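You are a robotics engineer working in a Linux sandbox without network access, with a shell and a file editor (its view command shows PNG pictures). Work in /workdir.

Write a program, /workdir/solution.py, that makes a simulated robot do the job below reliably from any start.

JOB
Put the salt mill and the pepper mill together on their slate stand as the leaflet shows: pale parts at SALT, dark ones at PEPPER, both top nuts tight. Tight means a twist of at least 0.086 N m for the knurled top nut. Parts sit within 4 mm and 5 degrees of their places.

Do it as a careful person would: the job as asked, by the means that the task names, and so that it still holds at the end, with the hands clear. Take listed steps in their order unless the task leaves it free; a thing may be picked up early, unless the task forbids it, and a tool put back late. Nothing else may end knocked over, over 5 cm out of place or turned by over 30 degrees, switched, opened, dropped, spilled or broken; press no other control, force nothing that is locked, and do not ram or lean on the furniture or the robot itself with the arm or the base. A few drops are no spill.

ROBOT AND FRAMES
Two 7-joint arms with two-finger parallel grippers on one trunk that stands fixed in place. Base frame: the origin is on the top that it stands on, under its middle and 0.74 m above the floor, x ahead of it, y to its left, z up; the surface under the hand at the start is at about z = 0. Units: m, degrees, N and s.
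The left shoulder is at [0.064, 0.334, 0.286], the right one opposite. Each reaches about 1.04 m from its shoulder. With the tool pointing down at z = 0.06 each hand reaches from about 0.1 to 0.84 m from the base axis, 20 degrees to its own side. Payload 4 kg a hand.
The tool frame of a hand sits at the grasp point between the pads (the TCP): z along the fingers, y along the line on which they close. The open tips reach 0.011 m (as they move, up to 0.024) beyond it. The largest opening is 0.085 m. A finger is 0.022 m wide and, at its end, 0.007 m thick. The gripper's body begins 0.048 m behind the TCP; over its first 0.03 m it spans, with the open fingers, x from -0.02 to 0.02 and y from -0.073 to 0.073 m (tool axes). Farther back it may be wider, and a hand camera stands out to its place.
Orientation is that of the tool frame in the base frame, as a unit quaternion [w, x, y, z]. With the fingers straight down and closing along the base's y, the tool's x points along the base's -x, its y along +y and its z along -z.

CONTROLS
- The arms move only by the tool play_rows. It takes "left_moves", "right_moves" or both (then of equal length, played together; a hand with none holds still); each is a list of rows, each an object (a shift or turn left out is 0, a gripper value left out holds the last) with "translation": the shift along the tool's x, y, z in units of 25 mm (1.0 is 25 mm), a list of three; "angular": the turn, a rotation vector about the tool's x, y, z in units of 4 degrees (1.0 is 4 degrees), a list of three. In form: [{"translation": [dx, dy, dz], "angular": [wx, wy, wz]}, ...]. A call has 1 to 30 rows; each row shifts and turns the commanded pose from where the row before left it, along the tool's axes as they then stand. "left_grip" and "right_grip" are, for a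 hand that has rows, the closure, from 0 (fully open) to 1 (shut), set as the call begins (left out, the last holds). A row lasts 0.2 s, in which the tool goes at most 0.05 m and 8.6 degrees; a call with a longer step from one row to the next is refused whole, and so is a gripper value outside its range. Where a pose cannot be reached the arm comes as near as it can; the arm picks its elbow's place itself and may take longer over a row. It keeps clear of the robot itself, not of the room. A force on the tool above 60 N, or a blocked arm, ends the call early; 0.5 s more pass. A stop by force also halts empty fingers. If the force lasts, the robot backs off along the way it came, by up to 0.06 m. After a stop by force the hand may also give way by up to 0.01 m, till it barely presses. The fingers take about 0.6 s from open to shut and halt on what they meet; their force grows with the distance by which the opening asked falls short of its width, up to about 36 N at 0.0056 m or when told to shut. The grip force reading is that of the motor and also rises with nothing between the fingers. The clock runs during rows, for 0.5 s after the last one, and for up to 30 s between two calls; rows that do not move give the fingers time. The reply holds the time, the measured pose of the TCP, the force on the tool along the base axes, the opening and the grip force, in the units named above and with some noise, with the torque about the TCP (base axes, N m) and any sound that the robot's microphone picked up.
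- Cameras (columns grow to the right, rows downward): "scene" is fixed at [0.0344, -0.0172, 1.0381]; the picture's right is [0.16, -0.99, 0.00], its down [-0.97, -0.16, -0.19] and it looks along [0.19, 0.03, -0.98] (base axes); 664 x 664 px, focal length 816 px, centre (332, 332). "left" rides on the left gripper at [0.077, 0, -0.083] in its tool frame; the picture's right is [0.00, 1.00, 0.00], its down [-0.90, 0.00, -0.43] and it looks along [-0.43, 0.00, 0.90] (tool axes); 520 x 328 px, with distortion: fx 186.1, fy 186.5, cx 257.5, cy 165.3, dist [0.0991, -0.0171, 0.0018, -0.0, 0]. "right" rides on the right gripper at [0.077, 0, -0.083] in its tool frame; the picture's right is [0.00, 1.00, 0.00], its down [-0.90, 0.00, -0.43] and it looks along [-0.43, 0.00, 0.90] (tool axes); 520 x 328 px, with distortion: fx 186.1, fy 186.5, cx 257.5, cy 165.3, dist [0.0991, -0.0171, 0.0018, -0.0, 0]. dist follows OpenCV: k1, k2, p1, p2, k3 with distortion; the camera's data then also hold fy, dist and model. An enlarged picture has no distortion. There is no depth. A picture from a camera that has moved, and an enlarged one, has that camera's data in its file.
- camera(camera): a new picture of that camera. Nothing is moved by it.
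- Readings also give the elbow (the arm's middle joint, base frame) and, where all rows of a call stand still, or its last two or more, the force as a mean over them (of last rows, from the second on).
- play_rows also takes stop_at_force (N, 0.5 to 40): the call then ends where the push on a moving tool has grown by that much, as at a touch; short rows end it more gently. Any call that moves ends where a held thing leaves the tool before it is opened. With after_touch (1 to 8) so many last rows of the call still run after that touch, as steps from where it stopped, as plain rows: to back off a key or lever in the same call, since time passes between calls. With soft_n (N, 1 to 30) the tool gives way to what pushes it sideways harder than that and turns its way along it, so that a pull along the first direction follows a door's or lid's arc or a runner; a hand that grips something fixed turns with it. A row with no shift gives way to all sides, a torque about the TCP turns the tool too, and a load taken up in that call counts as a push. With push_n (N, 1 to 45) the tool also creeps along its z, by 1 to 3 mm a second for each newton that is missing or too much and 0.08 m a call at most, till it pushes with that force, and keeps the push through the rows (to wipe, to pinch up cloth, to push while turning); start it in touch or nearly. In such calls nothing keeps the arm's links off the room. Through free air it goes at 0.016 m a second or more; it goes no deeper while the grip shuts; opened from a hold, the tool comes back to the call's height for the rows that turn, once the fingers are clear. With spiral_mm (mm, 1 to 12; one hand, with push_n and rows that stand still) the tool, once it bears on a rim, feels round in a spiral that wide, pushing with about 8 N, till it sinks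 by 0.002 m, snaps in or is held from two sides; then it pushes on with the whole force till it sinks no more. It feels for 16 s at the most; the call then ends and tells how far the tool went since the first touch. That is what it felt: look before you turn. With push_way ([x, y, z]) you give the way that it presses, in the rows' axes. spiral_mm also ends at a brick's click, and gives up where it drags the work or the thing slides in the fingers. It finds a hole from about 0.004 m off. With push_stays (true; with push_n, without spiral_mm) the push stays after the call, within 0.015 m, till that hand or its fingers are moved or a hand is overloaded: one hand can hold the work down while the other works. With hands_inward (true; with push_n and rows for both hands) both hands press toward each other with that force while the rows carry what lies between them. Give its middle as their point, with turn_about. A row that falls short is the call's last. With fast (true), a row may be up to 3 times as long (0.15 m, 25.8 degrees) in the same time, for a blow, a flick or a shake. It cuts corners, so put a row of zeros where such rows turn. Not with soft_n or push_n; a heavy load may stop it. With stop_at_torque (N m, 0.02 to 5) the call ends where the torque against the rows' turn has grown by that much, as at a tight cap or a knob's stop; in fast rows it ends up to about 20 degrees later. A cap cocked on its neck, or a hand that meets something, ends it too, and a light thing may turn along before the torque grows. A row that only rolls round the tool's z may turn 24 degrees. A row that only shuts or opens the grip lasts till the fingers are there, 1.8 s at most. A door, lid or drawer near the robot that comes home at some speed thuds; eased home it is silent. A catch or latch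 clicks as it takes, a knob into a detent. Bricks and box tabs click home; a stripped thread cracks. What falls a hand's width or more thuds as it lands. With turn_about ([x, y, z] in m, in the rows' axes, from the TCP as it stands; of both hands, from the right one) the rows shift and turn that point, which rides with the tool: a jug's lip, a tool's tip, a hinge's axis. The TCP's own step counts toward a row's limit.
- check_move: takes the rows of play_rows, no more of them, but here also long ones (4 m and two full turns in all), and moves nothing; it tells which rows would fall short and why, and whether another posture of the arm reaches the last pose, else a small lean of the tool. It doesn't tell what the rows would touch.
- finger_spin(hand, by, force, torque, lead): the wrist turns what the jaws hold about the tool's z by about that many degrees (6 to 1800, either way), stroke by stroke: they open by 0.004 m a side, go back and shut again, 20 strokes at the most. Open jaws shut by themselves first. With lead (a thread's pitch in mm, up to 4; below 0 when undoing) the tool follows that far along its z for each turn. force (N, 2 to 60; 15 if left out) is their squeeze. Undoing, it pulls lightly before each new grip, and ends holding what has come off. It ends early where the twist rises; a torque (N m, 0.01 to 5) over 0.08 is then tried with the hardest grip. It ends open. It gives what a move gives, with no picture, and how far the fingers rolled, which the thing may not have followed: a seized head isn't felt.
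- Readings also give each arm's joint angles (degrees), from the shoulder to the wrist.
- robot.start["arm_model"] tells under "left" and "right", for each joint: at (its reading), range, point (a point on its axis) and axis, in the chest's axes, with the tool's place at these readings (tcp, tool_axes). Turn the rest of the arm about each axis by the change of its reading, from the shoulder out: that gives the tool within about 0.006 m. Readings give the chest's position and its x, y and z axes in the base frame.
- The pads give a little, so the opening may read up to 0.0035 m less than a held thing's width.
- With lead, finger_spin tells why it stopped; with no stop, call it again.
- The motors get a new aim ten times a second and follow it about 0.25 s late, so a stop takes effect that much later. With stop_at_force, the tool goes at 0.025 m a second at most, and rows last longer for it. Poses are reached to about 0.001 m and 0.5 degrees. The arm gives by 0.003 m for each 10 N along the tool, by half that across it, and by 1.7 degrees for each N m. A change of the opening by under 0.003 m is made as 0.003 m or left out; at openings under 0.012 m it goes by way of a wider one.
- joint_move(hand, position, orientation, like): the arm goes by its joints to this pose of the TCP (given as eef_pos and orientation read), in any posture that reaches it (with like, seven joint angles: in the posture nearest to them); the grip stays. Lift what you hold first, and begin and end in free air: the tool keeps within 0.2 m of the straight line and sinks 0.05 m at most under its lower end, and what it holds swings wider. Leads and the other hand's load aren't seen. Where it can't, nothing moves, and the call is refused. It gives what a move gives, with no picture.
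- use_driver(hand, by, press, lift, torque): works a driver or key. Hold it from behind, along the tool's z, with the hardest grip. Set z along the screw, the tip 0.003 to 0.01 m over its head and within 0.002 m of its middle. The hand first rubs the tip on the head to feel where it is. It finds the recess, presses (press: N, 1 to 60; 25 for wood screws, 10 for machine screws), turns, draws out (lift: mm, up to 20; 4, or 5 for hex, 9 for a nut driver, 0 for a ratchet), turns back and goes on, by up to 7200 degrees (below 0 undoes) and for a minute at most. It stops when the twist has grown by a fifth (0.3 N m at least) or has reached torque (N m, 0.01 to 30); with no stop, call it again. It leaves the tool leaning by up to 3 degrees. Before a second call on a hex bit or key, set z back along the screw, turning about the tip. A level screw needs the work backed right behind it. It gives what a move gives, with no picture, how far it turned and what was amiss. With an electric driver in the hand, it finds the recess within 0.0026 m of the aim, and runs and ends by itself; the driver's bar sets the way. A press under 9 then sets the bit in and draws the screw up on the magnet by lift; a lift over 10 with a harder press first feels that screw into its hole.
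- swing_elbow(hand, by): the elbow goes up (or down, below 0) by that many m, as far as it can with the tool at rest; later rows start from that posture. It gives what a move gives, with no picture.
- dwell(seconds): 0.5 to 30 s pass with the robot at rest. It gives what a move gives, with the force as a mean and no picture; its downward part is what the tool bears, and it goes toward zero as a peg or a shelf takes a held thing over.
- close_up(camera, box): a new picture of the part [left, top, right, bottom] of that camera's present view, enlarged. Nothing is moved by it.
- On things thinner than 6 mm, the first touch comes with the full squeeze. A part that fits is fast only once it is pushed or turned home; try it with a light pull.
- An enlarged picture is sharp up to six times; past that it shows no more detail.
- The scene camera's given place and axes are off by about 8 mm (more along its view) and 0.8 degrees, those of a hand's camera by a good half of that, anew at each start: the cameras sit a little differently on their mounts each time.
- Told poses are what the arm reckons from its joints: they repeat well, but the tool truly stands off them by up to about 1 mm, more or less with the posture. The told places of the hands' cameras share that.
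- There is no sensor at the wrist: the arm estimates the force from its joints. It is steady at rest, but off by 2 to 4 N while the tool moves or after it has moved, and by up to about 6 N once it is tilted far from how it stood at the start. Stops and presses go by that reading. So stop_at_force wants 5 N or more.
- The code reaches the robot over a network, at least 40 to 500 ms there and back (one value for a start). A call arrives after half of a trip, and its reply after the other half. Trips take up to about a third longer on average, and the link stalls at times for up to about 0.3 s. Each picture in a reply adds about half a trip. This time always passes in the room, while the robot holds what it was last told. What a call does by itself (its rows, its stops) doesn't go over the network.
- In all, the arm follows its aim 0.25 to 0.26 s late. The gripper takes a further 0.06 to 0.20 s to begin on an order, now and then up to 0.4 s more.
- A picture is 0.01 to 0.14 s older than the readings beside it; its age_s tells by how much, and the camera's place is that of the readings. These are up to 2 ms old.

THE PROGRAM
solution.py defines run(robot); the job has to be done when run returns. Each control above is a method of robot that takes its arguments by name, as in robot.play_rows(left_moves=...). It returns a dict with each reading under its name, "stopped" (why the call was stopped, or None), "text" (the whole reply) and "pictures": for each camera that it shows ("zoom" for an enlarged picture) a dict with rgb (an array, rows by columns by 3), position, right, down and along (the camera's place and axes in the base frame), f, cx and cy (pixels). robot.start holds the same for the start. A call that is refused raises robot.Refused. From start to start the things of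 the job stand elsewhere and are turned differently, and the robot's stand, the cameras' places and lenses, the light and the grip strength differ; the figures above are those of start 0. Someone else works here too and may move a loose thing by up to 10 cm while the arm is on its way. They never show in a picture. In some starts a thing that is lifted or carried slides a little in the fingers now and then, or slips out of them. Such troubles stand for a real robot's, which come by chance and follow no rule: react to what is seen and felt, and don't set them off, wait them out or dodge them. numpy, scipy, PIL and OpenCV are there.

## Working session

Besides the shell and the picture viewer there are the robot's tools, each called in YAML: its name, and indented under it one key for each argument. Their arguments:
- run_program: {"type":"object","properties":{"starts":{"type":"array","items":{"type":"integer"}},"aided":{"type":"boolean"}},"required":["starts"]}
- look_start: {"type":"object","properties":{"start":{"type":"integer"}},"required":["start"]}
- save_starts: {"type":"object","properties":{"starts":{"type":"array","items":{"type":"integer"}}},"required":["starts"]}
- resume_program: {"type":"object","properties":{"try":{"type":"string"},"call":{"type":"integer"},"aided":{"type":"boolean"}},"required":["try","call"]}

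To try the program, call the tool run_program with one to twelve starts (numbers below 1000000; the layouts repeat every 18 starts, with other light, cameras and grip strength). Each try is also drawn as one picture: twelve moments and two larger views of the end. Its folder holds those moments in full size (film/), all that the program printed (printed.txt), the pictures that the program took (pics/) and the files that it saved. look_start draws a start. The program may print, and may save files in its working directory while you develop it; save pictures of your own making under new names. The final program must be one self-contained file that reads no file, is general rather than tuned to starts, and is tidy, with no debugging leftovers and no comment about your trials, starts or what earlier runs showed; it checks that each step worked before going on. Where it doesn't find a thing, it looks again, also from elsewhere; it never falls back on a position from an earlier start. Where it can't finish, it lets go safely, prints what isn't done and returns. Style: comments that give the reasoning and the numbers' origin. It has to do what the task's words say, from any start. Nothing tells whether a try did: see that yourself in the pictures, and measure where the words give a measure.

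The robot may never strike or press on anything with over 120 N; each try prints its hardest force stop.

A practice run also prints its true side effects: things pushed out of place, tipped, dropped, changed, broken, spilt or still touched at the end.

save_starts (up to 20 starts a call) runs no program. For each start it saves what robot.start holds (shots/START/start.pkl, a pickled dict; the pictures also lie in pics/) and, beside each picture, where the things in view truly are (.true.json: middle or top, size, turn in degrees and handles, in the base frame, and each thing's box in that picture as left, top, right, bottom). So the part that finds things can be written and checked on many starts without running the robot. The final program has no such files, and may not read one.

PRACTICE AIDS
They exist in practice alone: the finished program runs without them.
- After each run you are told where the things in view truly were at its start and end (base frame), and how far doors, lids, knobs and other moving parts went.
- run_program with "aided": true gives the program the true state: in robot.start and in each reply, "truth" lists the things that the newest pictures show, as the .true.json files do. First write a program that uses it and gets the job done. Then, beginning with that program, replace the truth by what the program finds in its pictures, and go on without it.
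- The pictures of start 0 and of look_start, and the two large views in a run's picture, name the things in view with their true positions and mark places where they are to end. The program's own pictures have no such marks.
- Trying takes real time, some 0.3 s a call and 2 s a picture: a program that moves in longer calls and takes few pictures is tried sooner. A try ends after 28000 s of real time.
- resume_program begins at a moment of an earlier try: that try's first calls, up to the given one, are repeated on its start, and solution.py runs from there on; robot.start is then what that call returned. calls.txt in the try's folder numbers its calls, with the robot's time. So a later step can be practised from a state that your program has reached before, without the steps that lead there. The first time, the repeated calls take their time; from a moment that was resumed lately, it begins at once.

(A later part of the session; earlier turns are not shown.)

```bash
cd /workdir/dev; cat src/0*.py src/10_geom.py src/20_arm.py src/30_space.py
```

```text
import copy

import cv2
import numpy as np
from scipy.optimize import least_squares
from scipy.spatial.transform import Rotation

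# Lengths are in metres. Angles are in degrees, except inside rotation vectors.
UP = np.array([0.0, 0.0, 1.0])
HANDS = ("left", "right")
OTHER = {"left": "right", "right": "left"}


class Trouble(Exception):
    """A step did not work; the caller looks again and retries, or gives up."""


class NoWay(Trouble):
    """A move was not begun, since no free way was found."""


def unit(v):
    v = np.asarray(v, float)
    return v / np.maximum(np.linalg.norm(v, axis=-1, keepdims=True), 1e-12)


def length(v):
    return np.linalg.norm(v, axis=-1)


def turn(vector):
    return Rotation.from_rotvec(vector).as_matrix()


def turn_between(start, end):
    """Rotation vector, in the base frame, that takes one frame to the other."""
    return Rotation.from_matrix(end @ np.swapaxes(start, -1, -2)).as_rotvec()


def angle_between(a, b):
    return np.degrees(np.arccos(np.clip(np.sum(unit(a) * unit(b), -1), -1, 1)))


def wrap(angle, period=360.0):
    return (angle + period / 2) % period - period / 2


def heading(yaw):
    yaw = np.radians(yaw)
    return np.stack([np.cos(yaw), np.sin(yaw), np.zeros_like(yaw)], -1)


def azimuth(v):
    return np.degrees(np.arctan2(v[..., 1], v[..., 0]))


def frame_about(axis):
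    """A frame whose z is the given axis and whose y is level."""
    axis = unit(axis)
    y = heading(azimuth(axis) + 90)
    return np.column_stack([np.cross(y, axis), y, axis])


def tool_frame(yaw, lean=0.0):
    """Fingers down and closing level; the camera's side faces `yaw` and the wrist leans that way by `lean`."""
    yaw, lean = np.broadcast_arrays(np.asarray(yaw, float), np.radians(lean))
    side, cos, sin = heading(yaw), np.cos(lean)[..., None], np.sin(lean)[..., None]
    x, z = cos * side - sin * UP, -cos * UP - sin * side
    return np.stack([x, np.cross(z, x), z], -1)


def about_axis(axis, angle):
    """Rotation matrices about one unit axis for an array of angles in radians."""
    k = np.cross(np.eye(3), axis)
    angle = np.asarray(angle)[..., None, None]
    return np.eye(3) + np.sin(angle) * k + (1 - np.cos(angle)) * (k @ k)


class Pose:
    """Where a thing is: the origin of its own frame (the middle of its underside) and that frame."""

    def __init__(self, origin, frame=np.eye(3)):
        self.origin, self.frame = np.array(origin, float), frame
        self.axis = frame[:, 2]

    def place(self, points):
        return self.origin + points @ self.frame.T

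    def local(self, points):
        return (points - self.origin) @ self.frame

    def at(self, height):
        return self.origin + height * self.axis

    def moved(self, shift=np.zeros(3), twist=np.zeros(3), pivot=0.0):
        """Shifted, and turned about the point of its axis at the height `pivot`."""
        frame = turn(twist) @ self.frame
        return Pose(self.at(pivot) + shift - pivot * frame[:, 2], frame)

    def carrying(self, other):
        return Pose(self.place(other.origin), self.frame @ other.frame)

    def seeing(self, other):
        return Pose(self.local(other.origin), self.frame.T @ other.frame)

    def inverse(self):
        return self.seeing(Pose(np.zeros(3)))

    def raised(self, height):
        return Pose(self.origin + height * UP, self.frame)

    def spun(self, angle):
        """Turned about its own axis."""
        return Pose(self.origin, self.frame @ turn(np.radians(angle) * UP))


def steps(start, goal, step):
    """Poses along the straight way to the goal, at most `step` and 6 degrees apart."""
    shift, twist = goal.origin - start.origin, turn_between(start.frame, goal.frame)
    count = int(max(1, np.ceil(length(shift) / step), np.ceil(np.degrees(length(twist)) / 6)))
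    return [start.moved(shift * i / count, twist * i / count) for i in range(1, count + 1)]


def stacked(poses):
    return np.array([pose.origin for pose in poses]), np.array([pose.frame for pose in poses])


# ---------------------------------------------------------------- the arms

class Arm:
    """Kinematics of one arm, from the model that the robot gives at the start. Works on batches."""

    def __init__(self, start, hand):
        model, chest = start["arm_model"][hand], np.array(start["chest axes"]).T
        self.low, self.high = np.array(model["range"]).T
        self.zero = np.array(model["at"])
        self.points = np.array(model["point"]) @ chest.T + start["chest position"]
        self.axes = unit(np.array(model["axis"]) @ chest.T)
        self.tcp = chest @ model["tcp"] + start["chest position"]
        self.frame = Rotation.from_matrix(chest @ np.array(model["tool_axes"]).T).as_matrix()
        # At zero readings the arm stands straight up, with its axes along z and y by turns.
        self.tcp, self.frame, self.points, self.axes = (a[0] for a in self.forward(np.zeros(7)))
        self.zero = np.zeros(7)
        self.signs = np.sign(self.axes[np.arange(7), [2, 1, 2, 1, 2, 1, 2]])
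        self.shoulder = np.append(self.points[0, :2], self.points[1, 2])
        self.upper, self.fore, self.last = np.diff(np.append(self.points[1::2, 2], self.tcp[2]))

    def forward(self, q):
        """TCP, tool frame, and a point and the direction of each joint's axis."""
        q = np.radians(np.atleast_2d(q) - self.zero)
        frame, shift = np.tile(np.eye(3), (len(q), 1, 1)), np.zeros((len(q), 3))
        points, axes = [], []
        for i in range(7):
            points.append(frame @ self.points[i] + shift)
            axes.append(frame @ self.axes[i])
            frame = frame @ about_axis(self.axes[i], q[:, i])
            shift = points[-1] - frame @ self.points[i]
        return frame @ self.tcp + shift, frame @ self.frame, np.stack(points, 1), np.stack(axes, 1)

    def track(self, q, tcp, frame, steps=3):
        """The nearest joint angles that bring the tool to the pose, and by how much they miss it."""
        q = np.array(np.atleast_2d(q), float)
        for step in range(steps + 1):
            at, held, points, axes = self.forward(q)
            error = np.concatenate([tcp - at, 0.3 * turn_between(held, frame)], 1)
            if step == steps:
                return q, length(error)
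            jacobian = np.concatenate([np.cross(axes, at[:, None] - points), 0.3 * axes], 2)
            normal = np.swapaxes(jacobian, 1, 2) @ jacobian + 1e-5 * np.eye(6)
            change = np.degrees(jacobian @ np.linalg.solve(normal, error[..., None]))[..., 0]
            q += change / np.maximum(1, np.abs(change).max(1, keepdims=True) / 20)

    def inverse(self, tcp, frame, swivels):
        """All postures for each pose and elbow swivel (0: elbow up), with the index of their pose."""
        index, swivel, flip_shoulder, flip_wrist = (
            a.ravel() for a in np.meshgrid(np.arange(len(tcp)), np.radians(swivels), [1, -1], [1, -1], indexing="ij"))
        tcp, frame = tcp[index], frame[index]
        reach = tcp - self.last * frame[:, :, 2] - self.shoulder
        span, along = length(reach), unit(reach)
        cos = np.clip((self.upper ** 2 + span ** 2 - self.fore ** 2) / (2 * self.upper * span), -1, 1)[:, None]
        top = unit(UP - along * along[:, 2:])
        out = top * np.cos(swivel)[:, None] + np.cross(along, top) * np.sin(swivel)[:, None]
        upper = cos * along + np.sqrt(1 - cos ** 2) * out
        fore = unit(reach - self.upper * upper)
        hinge = np.cross(out, along)
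        shoulder, elbow = (np.stack([np.cross(hinge, z), hinge, z], -1) for z in (upper, fore))
        wrist = np.swapaxes(elbow, 1, 2) @ frame @ self.frame.T

        def zyz(m, flip):
            return [np.arctan2(flip * m[:, 1, 2], flip * m[:, 0, 2]), flip * np.arccos(np.clip(m[:, 2, 2], -1, 1)),
                    np.arctan2(flip * m[:, 2, 1], -flip * m[:, 2, 0])]

        bend = np.radians(angle_between(upper, fore))
        q = np.degrees(np.stack(zyz(shoulder, flip_shoulder) + [bend] + zyz(wrist, flip_wrist), 1)) * self.signs
        keep = self.slack(q) > 0
        if not keep.any():
            return q[keep], index[keep]
        q, miss = self.track(q[keep], tcp[keep], frame[keep])
        good = (miss < 0.001) & (self.slack(q) > 0)
        return q[good], index[keep][good]

    def slack(self, q):
        """Degrees left to the nearest joint limit; the elbow's count fourfold, as it has few to spare."""
        return (np.minimum(q - self.low, self.high - q) * [1, 1, 1, 4, 1, 1, 1]).min(-1)


# ---------------------------------------------------------------- free space

FULL_OPENING = 0.085


def fingertip(opening):
    """How far the tips reach past the TCP: they swing on 57 mm links, from 11 mm open to 24 mm shut."""
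    return np.sqrt(0.0572 ** 2 - (opening / 2 - 0.0055) ** 2) - 0.033


def hand_balls(opening):
    """The hand as rows of (x, y, z, radius) in the tool frame, as the other hand's camera measures it."""
    tip, pad = fingertip(opening), opening / 2
    share = opening / FULL_OPENING
    knuckle, crank = np.array([pad + 0.021, tip - 0.053]), np.array([0.052 + 0.008 * share, -0.067 - 0.024 * share])
    half = [(x, pad + y, tip - z, 0) for x in (-0.011, 0, 0.011) for y in (0, 0.007) for z in (0, 0.012, 0.025)]
    half += [(x, pad + 0.007, tip - z, 0.007) for x in (-0.004, 0.004) for z in (0.013, 0.024, 0.035)]
    half += [(x, *(knuckle + s * (crank - knuckle)), 0.011) for x in (-0.009, 0.009) for s in (0, 0.33, 0.67, 1)]
    half += [(0, 0.011, -0.068, 0.021), (0, 0.026, -0.085, 0.022)]                  # palm
    half += [(-0.044, 0.009, z, 0.016) for z in (-0.099, -0.117)]                   # block opposite the camera
    half += [(0.082, 0.005, -0.103, 0.021), (0.062, 0.024, -0.158, 0.029)]          # camera, wrist module
    middle = [(0, 0, z, 0.04) for z in (-0.125, -0.16, -0.195, -0.23, -0.265)]      # body and wrist
    middle += [(0.05, 0, -0.12, 0.012), (0.062, 0, -0.158, 0.029)]
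    return np.array(half + [(x, -y, z, r) for x, y, z, r in half] + middle, float)


def link_balls(points):
    """Centres and radii of balls that cover upper arm and forearm, with 8 mm for the arm model's error."""
    shoulder, elbow, wrist = points[:, 1:2], points[:, 3:4], points[:, 5:6]
    share = np.linspace(0, 1, 7)[1:, None]
    centres = np.concatenate([shoulder + share * (elbow - shoulder), elbow + share * (wrist - elbow)], 1)
    return centres, np.array([62, 56, 56, 56, 62, 72, 62, 54, 50, 50, 54, 62]) / 1000


class Solid:
    """An obstacle: a box (three half sizes) or a cylinder (radius, half height), grown by `skin`."""

    def __init__(self, centre, half=(0, 0), frame=np.eye(3), skin=0.0):
        self.centre, self.half, self.frame, self.skin = np.array(centre, float), np.array(half), frame, skin

    @classmethod
    def rod(cls, start, end, radius):
        start, end = np.asarray(start, float), np.asarray(end, float)
        return cls((start + end) / 2, (0, length(end - start) / 2), frame_about(end - start), radius)

    def distance(self, points):
        x, y, z = np.abs(self.frame.T @ (points - self.centre).reshape(-1, 3).T)
        over = np.array([x, y, z] if len(self.half) == 3 else [np.sqrt(x * x + y * y), z]) - self.half[:, None]
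        outside = np.sqrt(np.square(np.maximum(over, 0)).sum(0))
        return (outside + np.minimum(over.max(0), 0) - self.skin).reshape(points.shape[:-1])

    def corners(self):
        around = heading(np.arange(45, 405, 90.0)) * 2 ** 0.5 if len(self.half) == 3 else heading(np.arange(0, 360, 30.0))
        return self.centre + (np.vstack([around - UP, around + UP]) * self.half[[0, -2, -1]]) @ self.frame.T


# The trunk as the cameras show it: a drum, a bracket across it, and a mast that leans back.
TRUNK = [Solid((0, 0, 0.028), (0.05, 0.028)), Solid((0, 0, 0.07), (0.036, 0.03)),
         Solid((-0.018, 0, 0.1), (0.091, 0.027, 0.012)), Solid.rod((0, 0, 0.11), (-0.23, 0, 1.1), 0.025)]


def column(arm):
    return [Solid.rod(arm.shoulder * [1, 1, 0], arm.shoulder, 0.05), Solid(arm.shoulder, skin=0.065)]


def gap(solids, centres, radii):
    """For each set of balls, the smallest distance to any of the solids."""
    smallest = np.full(len(centres), np.inf)
    low, high = centres.min((0, 1), initial=9), centres.max((0, 1), initial=-9)
    for solid in solids:
        apart = length(np.clip(solid.centre, low, high) - solid.centre) - length(solid.half) - solid.skin
        if apart < 0.12:
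            smallest = np.minimum(smallest, (solid.distance(centres) - radii).min(1))
    return smallest


class Space:
    """Tells how much room one arm has among the solids, with its fingers at one opening and a load in them."""

    def __init__(self, arm, solids, opening, load=()):
        self.arm, self.solids = arm, solids
        self.balls = np.vstack([hand_balls(opening), np.reshape(load, (-1, 4))])
        self.column = column(arm)

    def placed(self, tcp, frame):
        return tcp[:, None] + self.balls[:, :3] @ np.swapaxes(frame, 1, 2)

    def hand_room(self, tcp, frame, close=False):
        """Room round the hand alone. For `close` work the table does not count as long as it is not touched."""
        centres, radii = self.placed(tcp, frame), self.balls[:, 3]
        height = (centres[..., 2] - radii).min(1, initial=1)
        return np.minimum(gap(self.solids + self.column, centres, radii), height + close * (height > 0.0005))

    def way_room(self, tcps, frames, drop, below):
        """Room for the hand at the poses and, in the space `below`, on the way `drop` straight down; 0 if too little."""
        room = self.hand_room(tcps, frames)
        room[room < 0.008] = 0
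        for depth in np.arange(drop, 0, -0.012):
            left = room > 0.004
            room[left] = np.minimum(room[left], below.hand_room(tcps[left] - depth * UP, frames[left], close=True))
        return room * (room > 0.004)

    def link_room(self, q):
        """Room round the links, and between the hand and its own upper arm."""
        tcp, frame, points, _ = self.arm.forward(q)
        centres, radii = link_balls(points)
        room = np.minimum(gap(self.solids, centres, radii), (centres[..., 2] - radii).min(1))
        big = self.balls[:, 3] > 0.015
        hand = self.placed(tcp, frame)[:, big, None]
        own = (length(hand - centres[:, None, :4]) - radii[:4] - self.balls[big, 3, None]).min((1, 2))
        return np.minimum(np.minimum(room, own), gap(self.column, centres[:, -2:], radii[-2:]))

    def room(self, q):
        tcp, frame, _, _ = self.arm.forward(q)
        return np.minimum(self.hand_room(tcp, frame), self.link_room(q))

    def follow(self, q, tcps, frames):
        """Postures along a straight move. The robot's rows take the least joint motion, as `track` does."""
        postures, fine = [], np.ones(len(q), bool)
        for tcp, frame in zip(tcps, frames):
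            before = q
            q, miss = self.arm.track(q, tcp, frame, 2)
            fine &= (miss < 0.001) & (self.arm.slack(q) > 6) & (np.abs(q - before).max(1) < 25)
            fine &= self.link_room(q) > 0.004
            postures.append(q)
        return np.array(postures), fine

    def route(self, start, goal, ceiling=np.inf):
        """Joint waypoints from start to goal (two random trees, then shortcuts), or None."""
        ends = self.room(np.array([start, goal]))

        def free(a, b):
            q = a + np.linspace(0, 1, int(np.abs(b - a).max() / 1.5) + 2)[:, None] * (b - a)
            # 2 cm of room on the way, tapering to what the two ends have.
            away = np.abs(q[:, None] - [start, goal]).max(2)
            needed = np.minimum(0.02, (ends - 0.002 + 0.0006 * away).min(1))
            return self.arm.forward(q)[0][:, 2].max() <= ceiling and (self.room(q) >= needed).all()

        if free(start, goal):
            return [goal]
        random = np.random.default_rng(0)
        trees = [([start], [None]), ([goal], [None])]
        for attempt in range(700):
            aim = start + random.random() * (goal - start) + random.normal(0, 8 + attempt / 8, 7)
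            aim = np.clip(aim, self.arm.low + 3, self.arm.high - 3)
            joined = 0
            for nodes, parents in trees[::1 if attempt % 2 else -1]:
                near = int(np.argmin(length(np.array(nodes) - aim)))
                if not joined:
                    aim = nodes[near] + (aim - nodes[near]) * min(1, 45 / length(aim - nodes[near]))
                if not free(nodes[near], aim):
                    break
                nodes.append(aim)
                parents.append(near)
                joined += 1
            if joined == 2:
                halves = []
                for nodes, parents in trees:
                    chain, at = [], len(nodes) - 1
                    while at is not None:
                        chain.append(nodes[at])
                        at = parents[at]
                    halves.append(chain)
                path, short = halves[0][::-1] + halves[1][1:], []
                while len(path) > 1:
                    path = path[next(i for i in range(len(path) - 1, 0, -1) if i == 1 or free(path[0], path[i])):]
                    short.append(path[0])
                return short
        return None

cat: 'src/0*.py': No such file or directory
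```

```bash
cd /workdir/dev; cat src/40_body.py src/50_shapes.py
```

```text
# ---------------------------------------------------------------- the robot's controls

class Body:
    """The robot's calls in terms of poses in the base frame."""

    def __init__(self, robot):
        self.robot, self.now = robot, robot.start
        self.arms = {hand: Arm(robot.start, hand) for hand in HANDS}
        # Rows go on from the commanded pose, which the robot does not tell, so it is kept here.
        self.aim = {hand: self.pose(hand) for hand in HANDS}

    def pose(self, hand):
        w, x, y, z = self.now[hand + "_orientation"]
        return Pose(self.now[hand + "_eef_pos"], Rotation.from_quat([x, y, z, w]).as_matrix())

    def joints(self, hand):
        return np.array(self.now[hand + "_joint angles"])

    def opening(self, hand):
        return self.now[hand + "_opening"]

    def force(self, hand):
        return np.array(self.now[hand + "_contact_force"])

    def call(self, hand, control, aim=None, /, **arguments):
        """One moving call; returns why it stopped early, or None."""
        try:
            self.now = getattr(self.robot, control)(**arguments)
        except self.robot.Refused as why:
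            raise Trouble(f"{control} was refused: {why}")
        self.aim[hand] = self.pose(hand) if aim is None or self.now["stopped"] else aim
        return self.now["stopped"]

    def play(self, hand, rows, aim=None, closure=None, **options):
        if closure is not None:
            options[hand + "_grip"] = float(np.clip(closure, 0, 1))
        return self.call(hand, "play_rows", aim, **{hand + "_moves": rows}, **options)

    def glide(self, hand, poses, rest=0, **options):
        """One row to each of the poses, then `rest` rows that stand still."""
        poses, rows = [self.aim[hand]] + list(poses), []
        for before, after in zip(poses, poses[1:]):
            step = before.seeing(after)
            rows.append({"translation": (step.origin / 0.025).tolist(),
                         "angular": (Rotation.from_matrix(step.frame).as_rotvec(degrees=True) / 4).tolist()})
        rows += [{}] * rest
        for first in range(0, len(rows), 30):
            stop = self.play(hand, rows[first:first + 30], poses[min(first + 30, len(poses) - 1)], **options)
            if stop:
                return stop
        return None

    def line(self, hand, goal, step=0.02, **options):
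        return self.glide(hand, steps(self.aim[hand], goal, step), **options)

    def hop(self, hand, q, goal):
        x, y, z, w = Rotation.from_matrix(goal.frame).as_quat().tolist()
        return self.call(hand, "joint_move", goal, hand=hand, position=goal.origin.tolist(), orientation=[w, x, y, z],
                         like=q.tolist())

    def grip(self, hand, opening):
        return self.play(hand, [{}], self.aim[hand], closure=1 - opening / FULL_OPENING)

    def solids(self, hand):
        """Where that arm and its hand are now."""
        tool, opening = self.pose(hand), self.opening(hand)
        centres, radii = link_balls(self.arms[hand].forward(self.joints(hand))[2])
        pads = [Solid(tool.place([0, side * (opening / 2 + 0.0035), fingertip(opening) - 0.019]), (0.011, 0.0035, 0.019),
                      tool.frame) for side in (1, -1)]
        return (column(self.arms[hand]) + pads + [Solid(centre, skin=radius) for centre, radius in zip(centres[0], radii)]
                + [Solid(tool.place(ball[:3]), skin=ball[3]) for ball in hand_balls(opening) if ball[3] > 0.01])


# ---------------------------------------------------------------- what the things look like

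class Turned:
    """A round part, given by its section: (radius, height) in mm, up the outside and back down the inside."""

    def __init__(self, name, section, bulk, grips):
        self.name = name
        self.section = np.array(section) / 1000
        self.bulk = np.array(bulk) / 1000           # (radius, bottom, top) of cylinders that cover the part
        self.grips = np.array(grips) / 1000         # (height at which to hold it, how far the pads reach below that)
        self.radius, self.height = self.section.max(0)
        sides = unit(np.roll(self.section, -1, 0) - self.section)
        self.normals = sides[:, ::-1] * [1, -1]
        self.sharp = np.sum(sides * np.roll(sides, 1, 0), 1) < 0.6
        self.filled = np.zeros((700, 700), np.uint8)                                 # 0.25 mm cells
        cv2.fillPoly(self.filled, [np.round(self.section * 4000).astype(np.int32) + [0, 8]], 1)
        self.filled = cv2.erode(self.filled, np.ones((3, 3), np.uint8))

    def width(self, height):
        outside = self.section[1:np.argmax(self.section[:, 1]) + 1]
        return 2 * np.interp(height, outside[:, 1], outside[:, 0])

    def solids(self, pose):
        return [Solid(pose.at((low + high) / 2), (radius, (high - low) / 2), pose.frame) for radius, low, high in self.bulk]

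    def balls(self, pose):
        """The part as rows of (x, y, z, radius)."""
        rows = []
        for radius, low, high in self.bulk:
            inset = min(radius, high - low) / 2
            heights = np.linspace(low + inset, high - inset, int((high - low) / max(radius, 0.008)) + 1)
            rows += [(*pose.at(height), radius) for height in heights]
        return np.array(rows)

    def unhidden(self, points, eye):
        reaches = np.geomspace(0.0008, self.height + 2 * self.radius, 36)[:, None, None]
        on_ray = points + reaches * unit(eye - points)
        column = np.minimum(length(on_ray[..., :2]) * 4000 + 0.5, 699).astype(int)
        return ~self.filled[np.clip(on_ray[..., 2] * 4000 + 8.5, 0, 699).astype(int), column].any(0)

    def contour(self, eye, spacing):
        """Points and directions of the edges seen from `eye`, all in the part's own frame."""
        away, facing = max(length(eye[:2]), 1e-6), np.arctan2(eye[1], eye[0])
        points, tangents = [], []
        for i, (radius, height) in enumerate(self.section):
            count = max(10, int(2 * np.pi * radius / spacing))
            angle = (np.arange(count) + 0.5) * 2 * np.pi / count
            front = [n[0] * (away * np.cos(angle) - radius) + n[1] * (eye[2] - height) > 0
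                     for n in self.normals[[i - 1, i]]]
            angle = facing + angle[((front[0] != front[1]) | (front[0] & self.sharp[i])) & (radius > 0)]
            points.append(np.stack([radius * np.cos(angle), radius * np.sin(angle), height + 0 * angle], 1))
            tangents.append(np.stack([-np.sin(angle), np.cos(angle), 0 * angle], 1))
            # The two lines along which the next face turns away from the eye.
            outward, upward = self.normals[i]
            cos = (radius - upward * (eye[2] - height) / outward) / away if abs(outward) > 1e-6 else 1
            if abs(cos) < 1:
                ends = self.section[[i, (i + 1) % len(self.section)]]
                for angle in facing + np.array([1, -1]) * np.arccos(cos):
                    a, b = np.column_stack([ends[:, 0] * np.cos(angle), ends[:, 0] * np.sin(angle), ends[:, 1]])
                    count = int(round(length(np.cross(b - a, unit(eye - a))) / spacing))
                    points.append(a + (np.arange(count)[:, None] + 0.5) / max(count, 1) * (b - a))
                    tangents.append(np.tile(unit(b - a), (count, 1)))
        points, tangents = np.vstack(points), np.vstack(tangents)
        seen = self.unhidden(points, eye)
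        return points[seen], tangents[seen]

    def surface(self, eye):
        """Points on faces that look toward the eye, for reading the part's colour."""
        share, angle = np.array([0.3, 0.7])[:, None, None], heading(np.arange(0, 360, 15.0))
        sides = np.roll(self.section, -1, 0) - self.section
        wide = length(sides) > 0.003
        spots = (self.section + share * sides)[:, wide].reshape(-1, 1, 2)
        normals = np.tile(self.normals[wide], (2, 1))[:, None]
        points, normals = ((a[..., :1] * angle + a[..., 1:] * UP).reshape(-1, 3) for a in (spots, normals))
        return points[(np.sum(normals * unit(eye - points), 1) > 0.55) & self.unhidden(points, eye)]


class Drawn:
    """A slab (half length, half width, height), known by closed lines on it that show from above; all in mm."""

    def __init__(self, name, size, loops):
        self.name, self.size = name, np.array(size) / 1000
        self.lines = np.concatenate([np.stack([loop, np.roll(loop, -1, 0)], 1) for loop in loops]) / 1000

    def solids(self, pose):
        # 4 mm lower than it is, so that fingers may come as close to its top as to the table.
        return [Solid(pose.at(-0.004), self.size, pose.frame)]

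    def contour(self, eye, spacing):
        return along_lines(self.lines, spacing)


def along_lines(lines, spacing):
    counts = np.maximum(1, length(lines[:, 1] - lines[:, 0]) / spacing).astype(int)
    share = np.concatenate([(np.arange(count) + 0.5) / count for count in counts])[:, None]
    start, end = np.repeat(lines, counts, 0).transpose(1, 0, 2)
    return start + share * (end - start), unit(end - start)


def rectangle(x, y, z, half_x, half_y):
    return np.array([(x + a * half_x, y + b * half_y, z) for a, b in ((1, 1), (-1, 1), (-1, -1), (1, -1))])


def circle(x, y, z, radius):
    return np.array([x, y, z]) + radius * heading(np.arange(0, 360, 7.5))


class Foot:
    """The square foot under a spindle's flange, the only thing on any part that is not round."""

    corners = rectangle(0, 0, 0, 7.05, 7.05) / 1000

    def contour(self, eye, spacing):
        ends, top = np.roll(self.corners, -1, 0), self.corners + 0.007 * UP
        front = np.sum((self.corners + ends) * (eye - self.corners), 1) > 0
        lines = np.concatenate([np.stack([self.corners, ends], 1)[front | (eye[2] < 0)],
                                np.stack([self.corners, top], 1)[front | np.roll(front, 1)]])
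        points, tangents = along_lines(lines, spacing)
        seen = SPINDLE.unhidden(points, eye)
        return points[seen], tangents[seen]


# The sections were measured with the hand cameras, from several sides.
SPINDLE = Turned("spindle", [(0, 7), (16.2, 7), (16.2, 10), (11.2, 10), (11, 14.2), (4.3, 24.3), (2.9, 24.3), (2.9, 137.7),
                             (0, 137.7)],
                 bulk=[(10.3, 0, 7), (16.5, 7, 10), (11.5, 10, 24), (3, 24, 138)], grips=[(118, 28), (75, 14)])
RING = Turned("grinding ring", [(12.4, 0), (18.5, 0), (18.5, 13.2), (12.4, 13.2)], bulk=[(18.5, 0, 14)], grips=[(7, 12)])
BARREL = Turned("barrel", [(20.5, 0), (27.4, 0), (28.6, 7.3), (28, 20.7), (24.4, 34), (23, 48), (22.8, 62), (24.9, 77),
                           (26.3, 89.7), (26, 91), (13.9, 91), (13.9, 25.8), (20.5, 25.8)],
                bulk=[(28.5, 0, 35), (26.3, 35, 91)], grips=[(88, 13), (56, 16)])
PLATE = Turned("drive plate", [(5.5, 0), (13, 0), (13, 4), (18.4, 4), (18.4, 11.8), (3.5, 11.8), (3.5, 2.6)],
               bulk=[(18.5, 0, 12)], grips=[(8, 3.5)])
HEAD = Turned("head", [(21.5, 0), (25, 0), (27.9, 8.6), (28.2, 18.9), (26.1, 28.7), (20, 35.8), (10, 39.2), (3.7, 39.2),
                       (3.7, 10), (7, 7), (21.5, 7)], bulk=[(28.2, 0, 30), (25, 30, 39)], grips=[(16, 12)])
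NUT = Turned("top nut", [(4.3, 0), (8.8, 0), (10, 1.3), (10, 11.2), (8, 15.2), (4, 16.7), (0, 17), (0, 12), (3.3, 12),
                         (3.3, 1)], bulk=[(10, 0, 17)], grips=[(7, 4.5)])
FOOT = Foot()
# The stand's x points from the labels to the sockets, and the pale label lies toward its y.
SOCKETS = {"salt": np.array([0.0075, 0.0551, 0.0355]), "pepper": np.array([0.0075, -0.0551, 0.0355])}
STAND = Drawn("stand", (50, 100, 26), [loop for y in (55.1, -55.1) for loop in (
    circle(7.5, y, 35, 17.6), rectangle(7.5, y, 35, 7.6, 7.6), rectangle(-35.3, y, 26.3, 11.3, 30.1))])
BLOCK = Drawn("block", (30, 65, 17), [rectangle(0, 0, 17, 30, 65)] + [rectangle(0, y, 17, 7.6, 7.6) for y in (35, -35)])
```

```bash
cd /workdir/dev; cat src/60_vision.py src/70_mover.py src/80_survey.py
```

```text
# ---------------------------------------------------------------- pictures

def told_pose(picture):
    axes = np.column_stack([picture["right"], picture["down"], picture["along"]])
    return Pose(picture["position"], Rotation.from_matrix(axes).as_matrix())


def mounted(told, error):
    """A camera's true pose from its told one and the error of its mount (shift and turn in its own axes)."""
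    return told.carrying(Pose(error[:3], turn(error[3:])))


class View:
    """An enlarged picture (these have no distortion) with its camera."""

    def __init__(self, picture, error=np.zeros(6), told=None):
        self.told = told or told_pose(picture)
        self.camera = mounted(self.told, error)
        # The told centre counts from the picture's corner, pixel indices from the first pixel's middle.
        self.focal, self.centre = picture["f"], np.array([picture["cx"], picture["cy"]]) - 0.5
        self.size = np.array(picture["rgb"].shape[1::-1])
        self.screen = np.full(self.size[::-1], np.inf, np.float32)      # depth of what is known to block the view
        # Logarithms make contrast the same in light and shade; the two colour ratios ignore shadows altogether.
        red, green, blue = np.log(picture["rgb"].astype(np.float32) + 12).transpose(2, 0, 1)
        self.tones = np.dstack([(red + 2 * green + blue) / 4, red - green, green - blue])
        smooth = cv2.GaussianBlur(self.tones, (0, 0), 0.9)
        self.slopes = [cv2.Sobel(smooth, cv2.CV_32F, *way) / 8 for way in ((1, 0), (0, 1))]
        grain = np.maximum(np.median(np.hypot(*self.slopes), (0, 1)), 0.002).astype(np.float32)
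        self.slopes = [slope / grain for slope in self.slopes]

    def project(self, points, camera=None):
        seen = (camera or self.camera).local(points)
        return self.centre + self.focal * seen[..., :2] / np.maximum(seen[..., 2:], 1e-3)

    def scale(self, point):
        """Pixels a metre at that point."""
        return self.focal / max(self.camera.local(point)[2], 0.02)

    def behind(self, solids):
        """The same view, knowing that these solids hide what lies beyond them."""
        view = copy.copy(self)
        view.screen = np.full_like(self.screen, np.inf)
        rim = heading(np.arange(0, 360, 30.0)) @ self.camera.frame.T
        for solid in sorted(solids, key=lambda solid: -self.camera.local(solid.centre)[2]):
            points = (solid.corners()[:, None] + (solid.skin + 0.001) * rim).reshape(-1, 3)
            points = points[self.camera.local(points)[:, 2] > 0.03]
            if len(points):
                hull = cv2.convexHull(np.clip(self.project(points), -2e4, 2e4).astype(np.int32))
                cv2.fillConvexPoly(view.screen, hull, float(self.camera.local(solid.centre)[2]))
        np.minimum(view.screen, self.screen, out=view.screen)
        return view

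    def shows(self, points):
        """Which points lie in the picture with nothing known in front of them."""
        pixels = self.project(points)
        inside = ((pixels > 3) & (pixels < self.size - 4)).all(-1)
        column, row = np.moveaxis((pixels * inside[..., None]).astype(int), -1, 0)
        return inside & (self.camera.local(points)[..., 2] < self.screen[row, column])

    @staticmethod
    def sample(image, pixels):
        pixels = np.asarray(pixels, np.float32)
        return cv2.remap(image, pixels[..., 0], pixels[..., 1], cv2.INTER_LINEAR, borderMode=cv2.BORDER_REPLICATE)

    def normals(self, points, tangents):
        along = unit(self.project(points + 1e-4 * tangents) - self.project(points))
        return along[:, ::-1] * [1, -1]

    def across(self, pixels, normals, reach):
        """Edge strength, in units of the grain, along each normal from -reach to reach pixels."""
        line = pixels[:, None] + np.arange(-reach, reach + 1)[:, None] * normals[:, None]
        right, down = (self.sample(slope, line) for slope in self.slopes)
        x, y = normals.T[:, :, None, None]
        square, skew = (np.square(a).sum(2) for a in (right * x + down * y, right * y - down * x))
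        return np.sqrt(np.maximum(square - 3 * skew, 0))


def edge_credit(strength):
    """0 for what grain alone gives (up to 2.5), nearing 1 for any clear edge."""
    over = np.maximum(strength - 2.5, 0)
    return over / (over + 2.5)


class Trace:
    """A shape's contour at one pose in one view, and the picture's edges across it."""

    def __init__(self, view, shape, pose, spacing=0.002):
        spacing = max(spacing, 2.5 / view.scale(pose.origin))
        points, tangents = shape.contour(pose.local(view.camera.origin), spacing)
        seen = view.shows(pose.place(points))
        self.view, self.share, self.points = view, seen.mean() if len(seen) else 0, points[seen]
        self.pixels = view.project(pose.place(self.points))
        self.normals = view.normals(pose.place(self.points), tangents[seen] @ pose.frame.T)

    def offsets(self, pose, camera=None):
        """How far, in pixels along its normal, each point lies from here with the thing at another pose."""
        return np.sum((self.view.project(pose.place(self.points), camera) - self.pixels) * self.normals, 1)

    def ridges(self, reach):
        """Credit for each crest of edge strength along the normals, zero between the crests."""
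        strength = self.view.across(self.pixels, self.normals, reach + 1)
        middle = strength[:, 1:-1]
        return edge_credit(middle) * ((middle >= strength[:, :-2]) & (middle > strength[:, 2:])), strength

    def nearest_edges(self, reach=4):
        """For each point the offset of the likeliest edge, to a fraction of a pixel, and its credit."""
        credit, strength = self.ridges(reach)
        places, rows = np.arange(-reach, reach + 1), np.arange(len(credit))
        best = np.argmax((credit > 0) * strength[:, 1:-1] * np.exp(-np.square(places / (0.6 * reach))), 1)
        before, at, after = (strength[rows, best + k] for k in range(3))
        return places[best] + np.clip((after - before) / (2 * (2 * at - before - after) + 1e-6), -0.5, 0.5), credit[rows, best]


def fit(views, shape, pose, freedoms, pivot=0.0, tries=2500):
    """The pose near `pose` at which the shape's contour lies best on the edges in all views.

    `freedoms` are rows of (shift, turn) that span how far the pose may be off. Returns the pose, the share of the
    visible contour that has an edge under it, and the share of the contour that is visible in the best view.
    """
    freedoms, random = np.array(freedoms, float), np.random.default_rng(0)

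    def posed(x):
        return pose.moved(*np.split(x @ freedoms, 2), pivot)

    def linear(x):
        traces = [Trace(view, shape, posed(x)) for view in views]
        traces = [trace for trace in traces if len(trace.points) >= 8]
        slopes = [np.column_stack([trace.offsets(posed(x + 0.01 * way)) / 0.01 for way in np.eye(len(x))])
                  for trace in traces]
        return traces, slopes

    # First by trial over the whole span, which stray edges cannot trap, in ever smaller spans.
    x, span = np.zeros(len(freedoms)), 1.0
    while True:
        traces, slopes = linear(x)
        if not traces:
            return pose, 0.0, 0.0
        slope = np.vstack(slopes)
        reach = int(min(span * np.abs(slope).sum(1).max(), 90)) + 2
        blur = max(1.0, span * np.sqrt(np.square(slope).sum(1).mean()) / tries ** (1 / len(x)))
        credit = np.vstack([trace.ridges(reach)[0] for trace in traces])
        credit = np.max([np.roll(credit, k, 1) * np.exp(-0.5 * (k / blur) ** 2)
                         for k in range(-int(2 * blur), int(2 * blur) + 1)], 0)
        trials = np.vstack([0 * x, random.uniform(-span, span, (tries, len(x)))])
        columns = np.clip(np.rint(trials @ slope.T).astype(int) + reach, 0, 2 * reach)
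        scores = credit[np.arange(len(credit)), columns].mean(1) - 0.02 * np.square(x + trials).mean(1)
        x, span = x + trials[np.argmax(scores)], span * 0.4
        if blur <= 1.0:
            break
    # Then by least squares on the nearest edges.
    for reach in (4, 3, 3):
        traces, slopes = linear(x)
        if not traces:
            return pose, 0.0, 0.0
        slope = np.vstack(slopes)
        offset, credit = np.hstack([trace.nearest_edges(reach) for trace in traces])
        step = 0 * x
        for _ in range(4):
            weight = credit / (1 + np.square((offset - slope @ step) / 0.8))
            step = np.linalg.solve(slope.T @ (weight[:, None] * slope) + 4 * np.eye(len(x)),
                                   slope.T @ (weight * offset) - 4 * x)
        x = x + step
    # The sections are good to about 0.3 mm, the edges to a pixel.
    allowed = np.hstack([np.full(len(trace.points), 0.9 + 0.0003 * trace.view.scale(pose.origin)) for trace in traces])
    match = np.mean(np.minimum(1, 1.5 * credit) * np.exp(-0.5 * np.square((offset - slope @ step) / allowed)))
    return posed(x), match, max(trace.share for trace in traces)


def shifts(*ways):
    return [np.append(way, np.zeros(3)) for way in ways]


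def twists(*ways):
    return [np.append(np.zeros(3), np.radians(way)) for way in ways]


def on_table(reach):
    return shifts([reach, 0, 0], [0, reach, 0])


def anywhere(reach):
    return shifts(*reach * np.eye(3))


def calibrate(views, pose, error, doubt):
    """The error of one camera's mount and the stand's pose that best explain that camera's views of the stand.

    `doubt` is how far, in metres, the stand may lie from `pose`. Returns both and the number of views that agree.
    """
    spread = np.repeat([0.008, 0.015, doubt, min(doubt, 0.002), 4 * doubt], [3, 3, 2, 1, 1])
    x, used = np.append(error, np.zeros(4)), []

    def stand(x):
        return pose.moved(x[6:9], x[9] * UP)

    for reach in (0.02, 0.005, 0.002):
        used = []
        for view in views:
            view.camera = mounted(view.told, x[:6])
            seen, match, share = fit([view], STAND, stand(x), anywhere(reach) + twists(200 * reach * UP))
            if match > 0.5 and share > 0.4:
                trace = Trace(view, STAND, seen)
                used.append((trace, *trace.nearest_edges(3)))

        def misses(x):
            return np.concatenate([x / spread] + [(trace.offsets(stand(x), mounted(trace.view.told, x[:6])) - offset) * credit
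                                                  for trace, offset, credit in used])

        x = least_squares(misses, x, loss="soft_l1", x_scale=spread).x
    for view in views:
        view.camera = mounted(view.told, x[:6])
    return x[:6], stand(x), len(used)


# ---------------------------------------------------------------- moving among the things, and looking at them

class Thing:
    def __init__(self, shape, pose):
        self.shape, self.pose = shape, pose

    def middle(self):
        return self.pose.at(self.shape.height / 2)

    def solids(self):
        return self.shape.solids(self.pose)


class Option:
    """A posture of one arm with the tool's pose in it, the number of that pose among those offered, and a cost."""

    def __init__(self, hand, q, pose, index, cost):
        self.hand, self.q, self.pose, self.index, self.cost = hand, q, pose, index, cost


class Mover(Body):
    """Takes the hands from place to place, clear of all that is known."""

    def __init__(self, robot):
        super().__init__(robot)
        self.things, self.bounds = [], []
        self.errors = {hand: np.zeros(6) for hand in HANDS}
        self.mounts = {hand: self.pose(hand).seeing(told_pose(robot.start["pictures"][hand])) for hand in HANDS}
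        self.parked = set()

    def thing_solids(self, but=None):
        return [solid for thing in self.things if thing is not but for solid in thing.solids()]

    def space(self, hand, opening=None, held=None, hold=None, alone=False):
        """The room for one hand; `held` is a thing in it at the pose `hold`. `alone` leaves the other arm out."""
        other = column(self.arms[OTHER[hand]]) if alone else self.solids(OTHER[hand])
        return Space(self.arms[hand], TRUNK + self.bounds + self.thing_solids(held) + other,
                     self.opening(hand) if opening is None else opening, held.shape.balls(hold) if hold else ())

    def options(self, hand, space, tcps, frames, costs=0.0, drop=0.0, below=None):
        """Ways to hold the tool at the poses and to go `drop` straight down from them (in the space `below`).

        Costs count like degrees of joint travel. The cheapest way comes first.
        """
        arm, below = self.arms[hand], below or space
        tcps, costs = np.broadcast_to(tcps, (len(frames), 3)), np.broadcast_to(costs, len(frames))
        room = space.way_room(tcps, frames, drop, below)
        fine = np.flatnonzero(room)
        if not len(fine):
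            return []
        q, index = arm.inverse(tcps[fine], frames[fine], np.arange(-75, 76, 15))
        index, keep = fine[index], arm.slack(q) > 8
        q, index = q[keep], index[keep]
        slack, links = arm.slack(q), space.link_room(q)
        keep = links > 0.01
        if drop:
            depths = np.linspace(0, drop, int(drop / 0.03) + 2)[1:]
            postures, free = below.follow(q, [tcps[index] - depth * UP for depth in depths], [frames[index]] * len(depths))
            keep, slack = keep & free, np.minimum(slack, arm.slack(postures[-1]))
        change = np.abs(q - self.joints(hand))
        cost = (costs[index] + change.max(1) / 2 + change.sum(1) / 6 + 3 * np.maximum(0, 30 - slack)
                + 6000 * np.maximum(0, 0.015 - room[index]) + 1500 * np.maximum(0, 0.04 - links))
        return [Option(hand, q[k], Pose(tcps[index[k]], frames[index[k]]), index[k], cost[k])
                for k in np.argsort(cost) if keep[k]]

    def travel(self, options, space, ceiling=np.inf):
        """Goes to the first of the options to which there is a way, and returns it."""
        for option in options[:3] + options[3::max(1, len(options) // 3)]:
            hand = option.hand
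            path = space.route(self.joints(hand), option.q, ceiling)
            if path is None:
                continue
            self.parked.discard(hand)
            for q in path:
                start = self.joints(hand)
                # In short hops the robot's own way between two postures is the one that was checked here.
                count = int(np.abs(q - start).max() // 45) + 1
                for i in range(1, count + 1):
                    self.step(hand, start + (q - start) * i / count, option.pose if q is path[-1] and i == count else None)
            return option
        raise NoWay("there is no free way")

    def step(self, hand, q, goal=None):
        start = self.joints(hand)
        between = start + np.linspace(0, 1, int(np.abs(q - start).max() / 2) + 2)[1:, None] * (q - start)
        poses = [Pose(*pose) for pose in zip(*self.arms[hand].forward(between)[:2])]
        try:
            stop = self.hop(hand, q, goal or poses[-1])
        except Trouble:
            stop = self.glide(hand, poses[:-1] + [goal or poses[-1]])       # refused: rows along the same way
        if stop:
            raise Trouble(stop)

    def carry(self, hand, space, goals, drop=0.0, below=None):
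        """Takes a load to one of the tool poses, from which it can go `drop` down. Returns the number of that pose.

        It goes the direct way and no higher than it must, as one carries anything that could fall.
        """
        start, (tcps, frames), below = self.aim[hand], stacked(goals), below or space
        room = space.way_room(tcps, frames, drop, below)
        costs = np.degrees(length(turn_between(start.frame, frames))) + 6000 * np.maximum(0, 0.015 - room)
        for index in [index for index in np.argsort(costs) if room[index]][:14]:
            way = self.low_way(space, start, goals[index])
            if way is None:
                continue
            onward = way + steps(goals[index], goals[index].raised(-drop), 0.03)
            postures, free = space.follow(self.joints(hand)[None], *stacked(onward))
            if free[0] and space.arm.slack(postures[len(way) - 1:, 0]).min() > 15:
                stop = self.glide(hand, way, rest=1)
                if stop:
                    raise Trouble(stop)
                return index
        ceiling = max(start.origin[2], tcps[:, 2].max()) + 0.15
        return self.travel(self.options(hand, space, tcps, frames, 0.0, drop, below), space, ceiling).index

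    @staticmethod
    def low_way(space, start, goal):
        line = [start] + steps(start, goal, 0.02)
        (tcps, frames), lowest = stacked(line), min(start.origin[2], goal.origin[2])
        wanted = min(0.02, space.hand_room(tcps[[0, -1]], frames[[0, -1]]).min() - 0.001)
        tcps[1:-1, 2], tight = lowest, np.ones(len(line), bool)
        while True:
            tight[tight] = space.hand_room(tcps[tight], frames[tight]) < wanted
            if not tight.any():
                break
            tcps[tight, 2] += 0.015
            if tcps[:, 2].max() > 0.4:
                return None
        # The hand is up one step before an obstacle, and climbs by 3 cm a step.
        apart = np.abs(np.arange(len(line)) - np.arange(len(line))[:, None])
        heights = (tcps[:, 2] - 0.03 * np.maximum(apart - 1, 0)).max(1)
        corners = [start] + [pose.raised(height - pose.origin[2]) for pose, height in zip(line, heights)] + [goal]
        way = [pose for a, b in zip(corners, corners[1:]) for pose in steps(a, b, 0.022)]
        return way if space.hand_room(*stacked(way)).min() > min(wanted, 0.008) - 0.002 else None

    def park(self, hand):
        """High in front of its own shoulder, out of the other hand's way."""
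        if hand not in self.parked:
            side, space = np.sign(self.arms[hand].shoulder[1]), self.space(hand)
            places = np.repeat([[0.38, side * y, 0.4] for y in (0.4, 0.34, 0.28)], 12, 0)
            frames = tool_frame(np.tile(np.arange(0, 360, 30.0), 3))
            self.travel(self.options(hand, space, places, frames, np.repeat([0, 60, 120], 12)), space)
            self.parked.add(hand)

    def face(self, hand, target, distances, yaws, leans, costs=0.0, aside=0.0):
        """Brings the hand's camera to look at the target; the arguments list the poses to choose from."""
        distances, yaws, leans = (a.ravel() for a in np.broadcast_arrays(distances, yaws, leans))
        frames, mount, space = tool_frame(yaws, leans), self.mounts[hand], self.space(hand)
        # The target lies 8 degrees above the picture's middle, away from the fingers, and at the slope `aside`.
        sight = mount.frame @ unit([aside, -0.14, 1])
        tcps = target - distances[:, None] * (frames @ sight) - frames @ mount.origin
        return self.travel(self.options(hand, space, tcps, frames, np.ravel(costs)), space)

    def look(self, hand, target, radius):
        """An enlarged view, from where the hand is, of what lies within `radius` of the target."""
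        lens, mount = self.robot.start["pictures"][hand], self.mounts[hand]
        size = np.array(lens["rgb"].shape[1::-1])
        seen = mounted(self.pose(hand).carrying(mount), self.errors[hand]).local(target)
        slope = seen[:2] / max(seen[2], 0.02)
        square, (k1, k2) = min(slope @ slope, 3.0), lens["dist"][:2]
        middle = np.array([lens["cx"], lens["cy"]]) + lens["f"] * slope * (1 + k1 * square + k2 * square ** 2)
        half = size / 2 * np.clip(2 * lens["f"] * radius * (1 + square / 2) / max(seen[2], 0.02) / size[1], 1 / 6, 1)
        middle = np.clip(middle, half, size - half)
        try:
            picture = self.robot.close_up(camera=hand, box=[*(middle - half), *(middle + half)])["pictures"]["zoom"]
        except self.robot.Refused as why:
            raise Trouble(f"close_up was refused: {why}")
        # The camera's place is reckoned from the TCP's, so that what is seen and what is commanded err alike.
        frame = told_pose(picture).frame
        told = Pose(self.pose(hand).origin + frame @ mount.frame.T @ mount.origin, frame)
        return View(picture, self.errors[hand], told).behind(TRUNK + self.solids("left") + self.solids("right"))


# ---------------------------------------------------------------- finding the things

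def box(low, high):
    low, high = np.array(low, float), np.array(high, float)
    return Solid((low + high) / 2, (high - low) / 2)


class Surveyor(Mover):
    """Finds the stand, the leaflet and the parts, and learns how the cameras sit on the hands."""

    def __init__(self, robot):
        super().__init__(robot)
        self.stand, self.leaflet, self.stands, self.rounds = None, None, {}, 0
        self.sides = np.array([-0.46, 0.46])

    def fence(self, unknown):
        """Keeps the arms out of all space that is not known to be free."""
        right, left = self.sides
        self.bounds = [box((-1, left, -1), (2, 2, 2)), box((-1, -2, -1), (2, right - 0.05, 2)), box((0.66, -2, -1), (2, 2, 2))]
        if unknown:
            self.bounds += [box((-1, -2, -1), (2, 2, 0.16))]
        if self.leaflet is None:
            self.bounds += [box((0.45, -2, -1), (2, 2, 0.3))]

    def overview(self):
        """Views from above that cover the table in front of the robot, from other sides at each call."""
        views = {hand: [] for hand in HANDS}
        yaws, leans, distances = (a.ravel() for a in np.meshgrid(np.arange(0, 360, 30.0), [-12, 0, 15], [0.39, 0.45]))
        for hand, side in zip(HANDS, (1, -1)):
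            self.park(OTHER[hand])
            for x, y in ((0.43, 0.3), (0.24, 0.3), (0.05, 0.3), (0.05, 0.1), (0.24, 0.1), (0.43, 0.1)):
                target = np.array([x, side * y, 0.02])
                costs = np.abs(wrap(yaws - azimuth(target) - 135 * self.rounds)) / 1.5 + np.abs(leans + 5) + 600 * distances
                try:
                    self.face(hand, target, distances, yaws, leans, costs)
                except NoWay:
                    continue
                views[hand].append(self.look(hand, target, 0.16))
        self.rounds += 1
        return views

    def stand_views(self, hand, poses):
        """Views of the stand from (yaw, lean, distance, sideways slope)."""
        views, target = [], self.stand.pose.at(0.03)
        self.park(OTHER[hand])
        for yaw, lean, distance, aside in poses:
            try:
                self.face(hand, target, distance, yaw + np.array([0, 15, -15]), lean, [0, 30, 30], aside)
            except NoWay:
                continue
            views.append(self.look(hand, target, 0.075))
        return views
```

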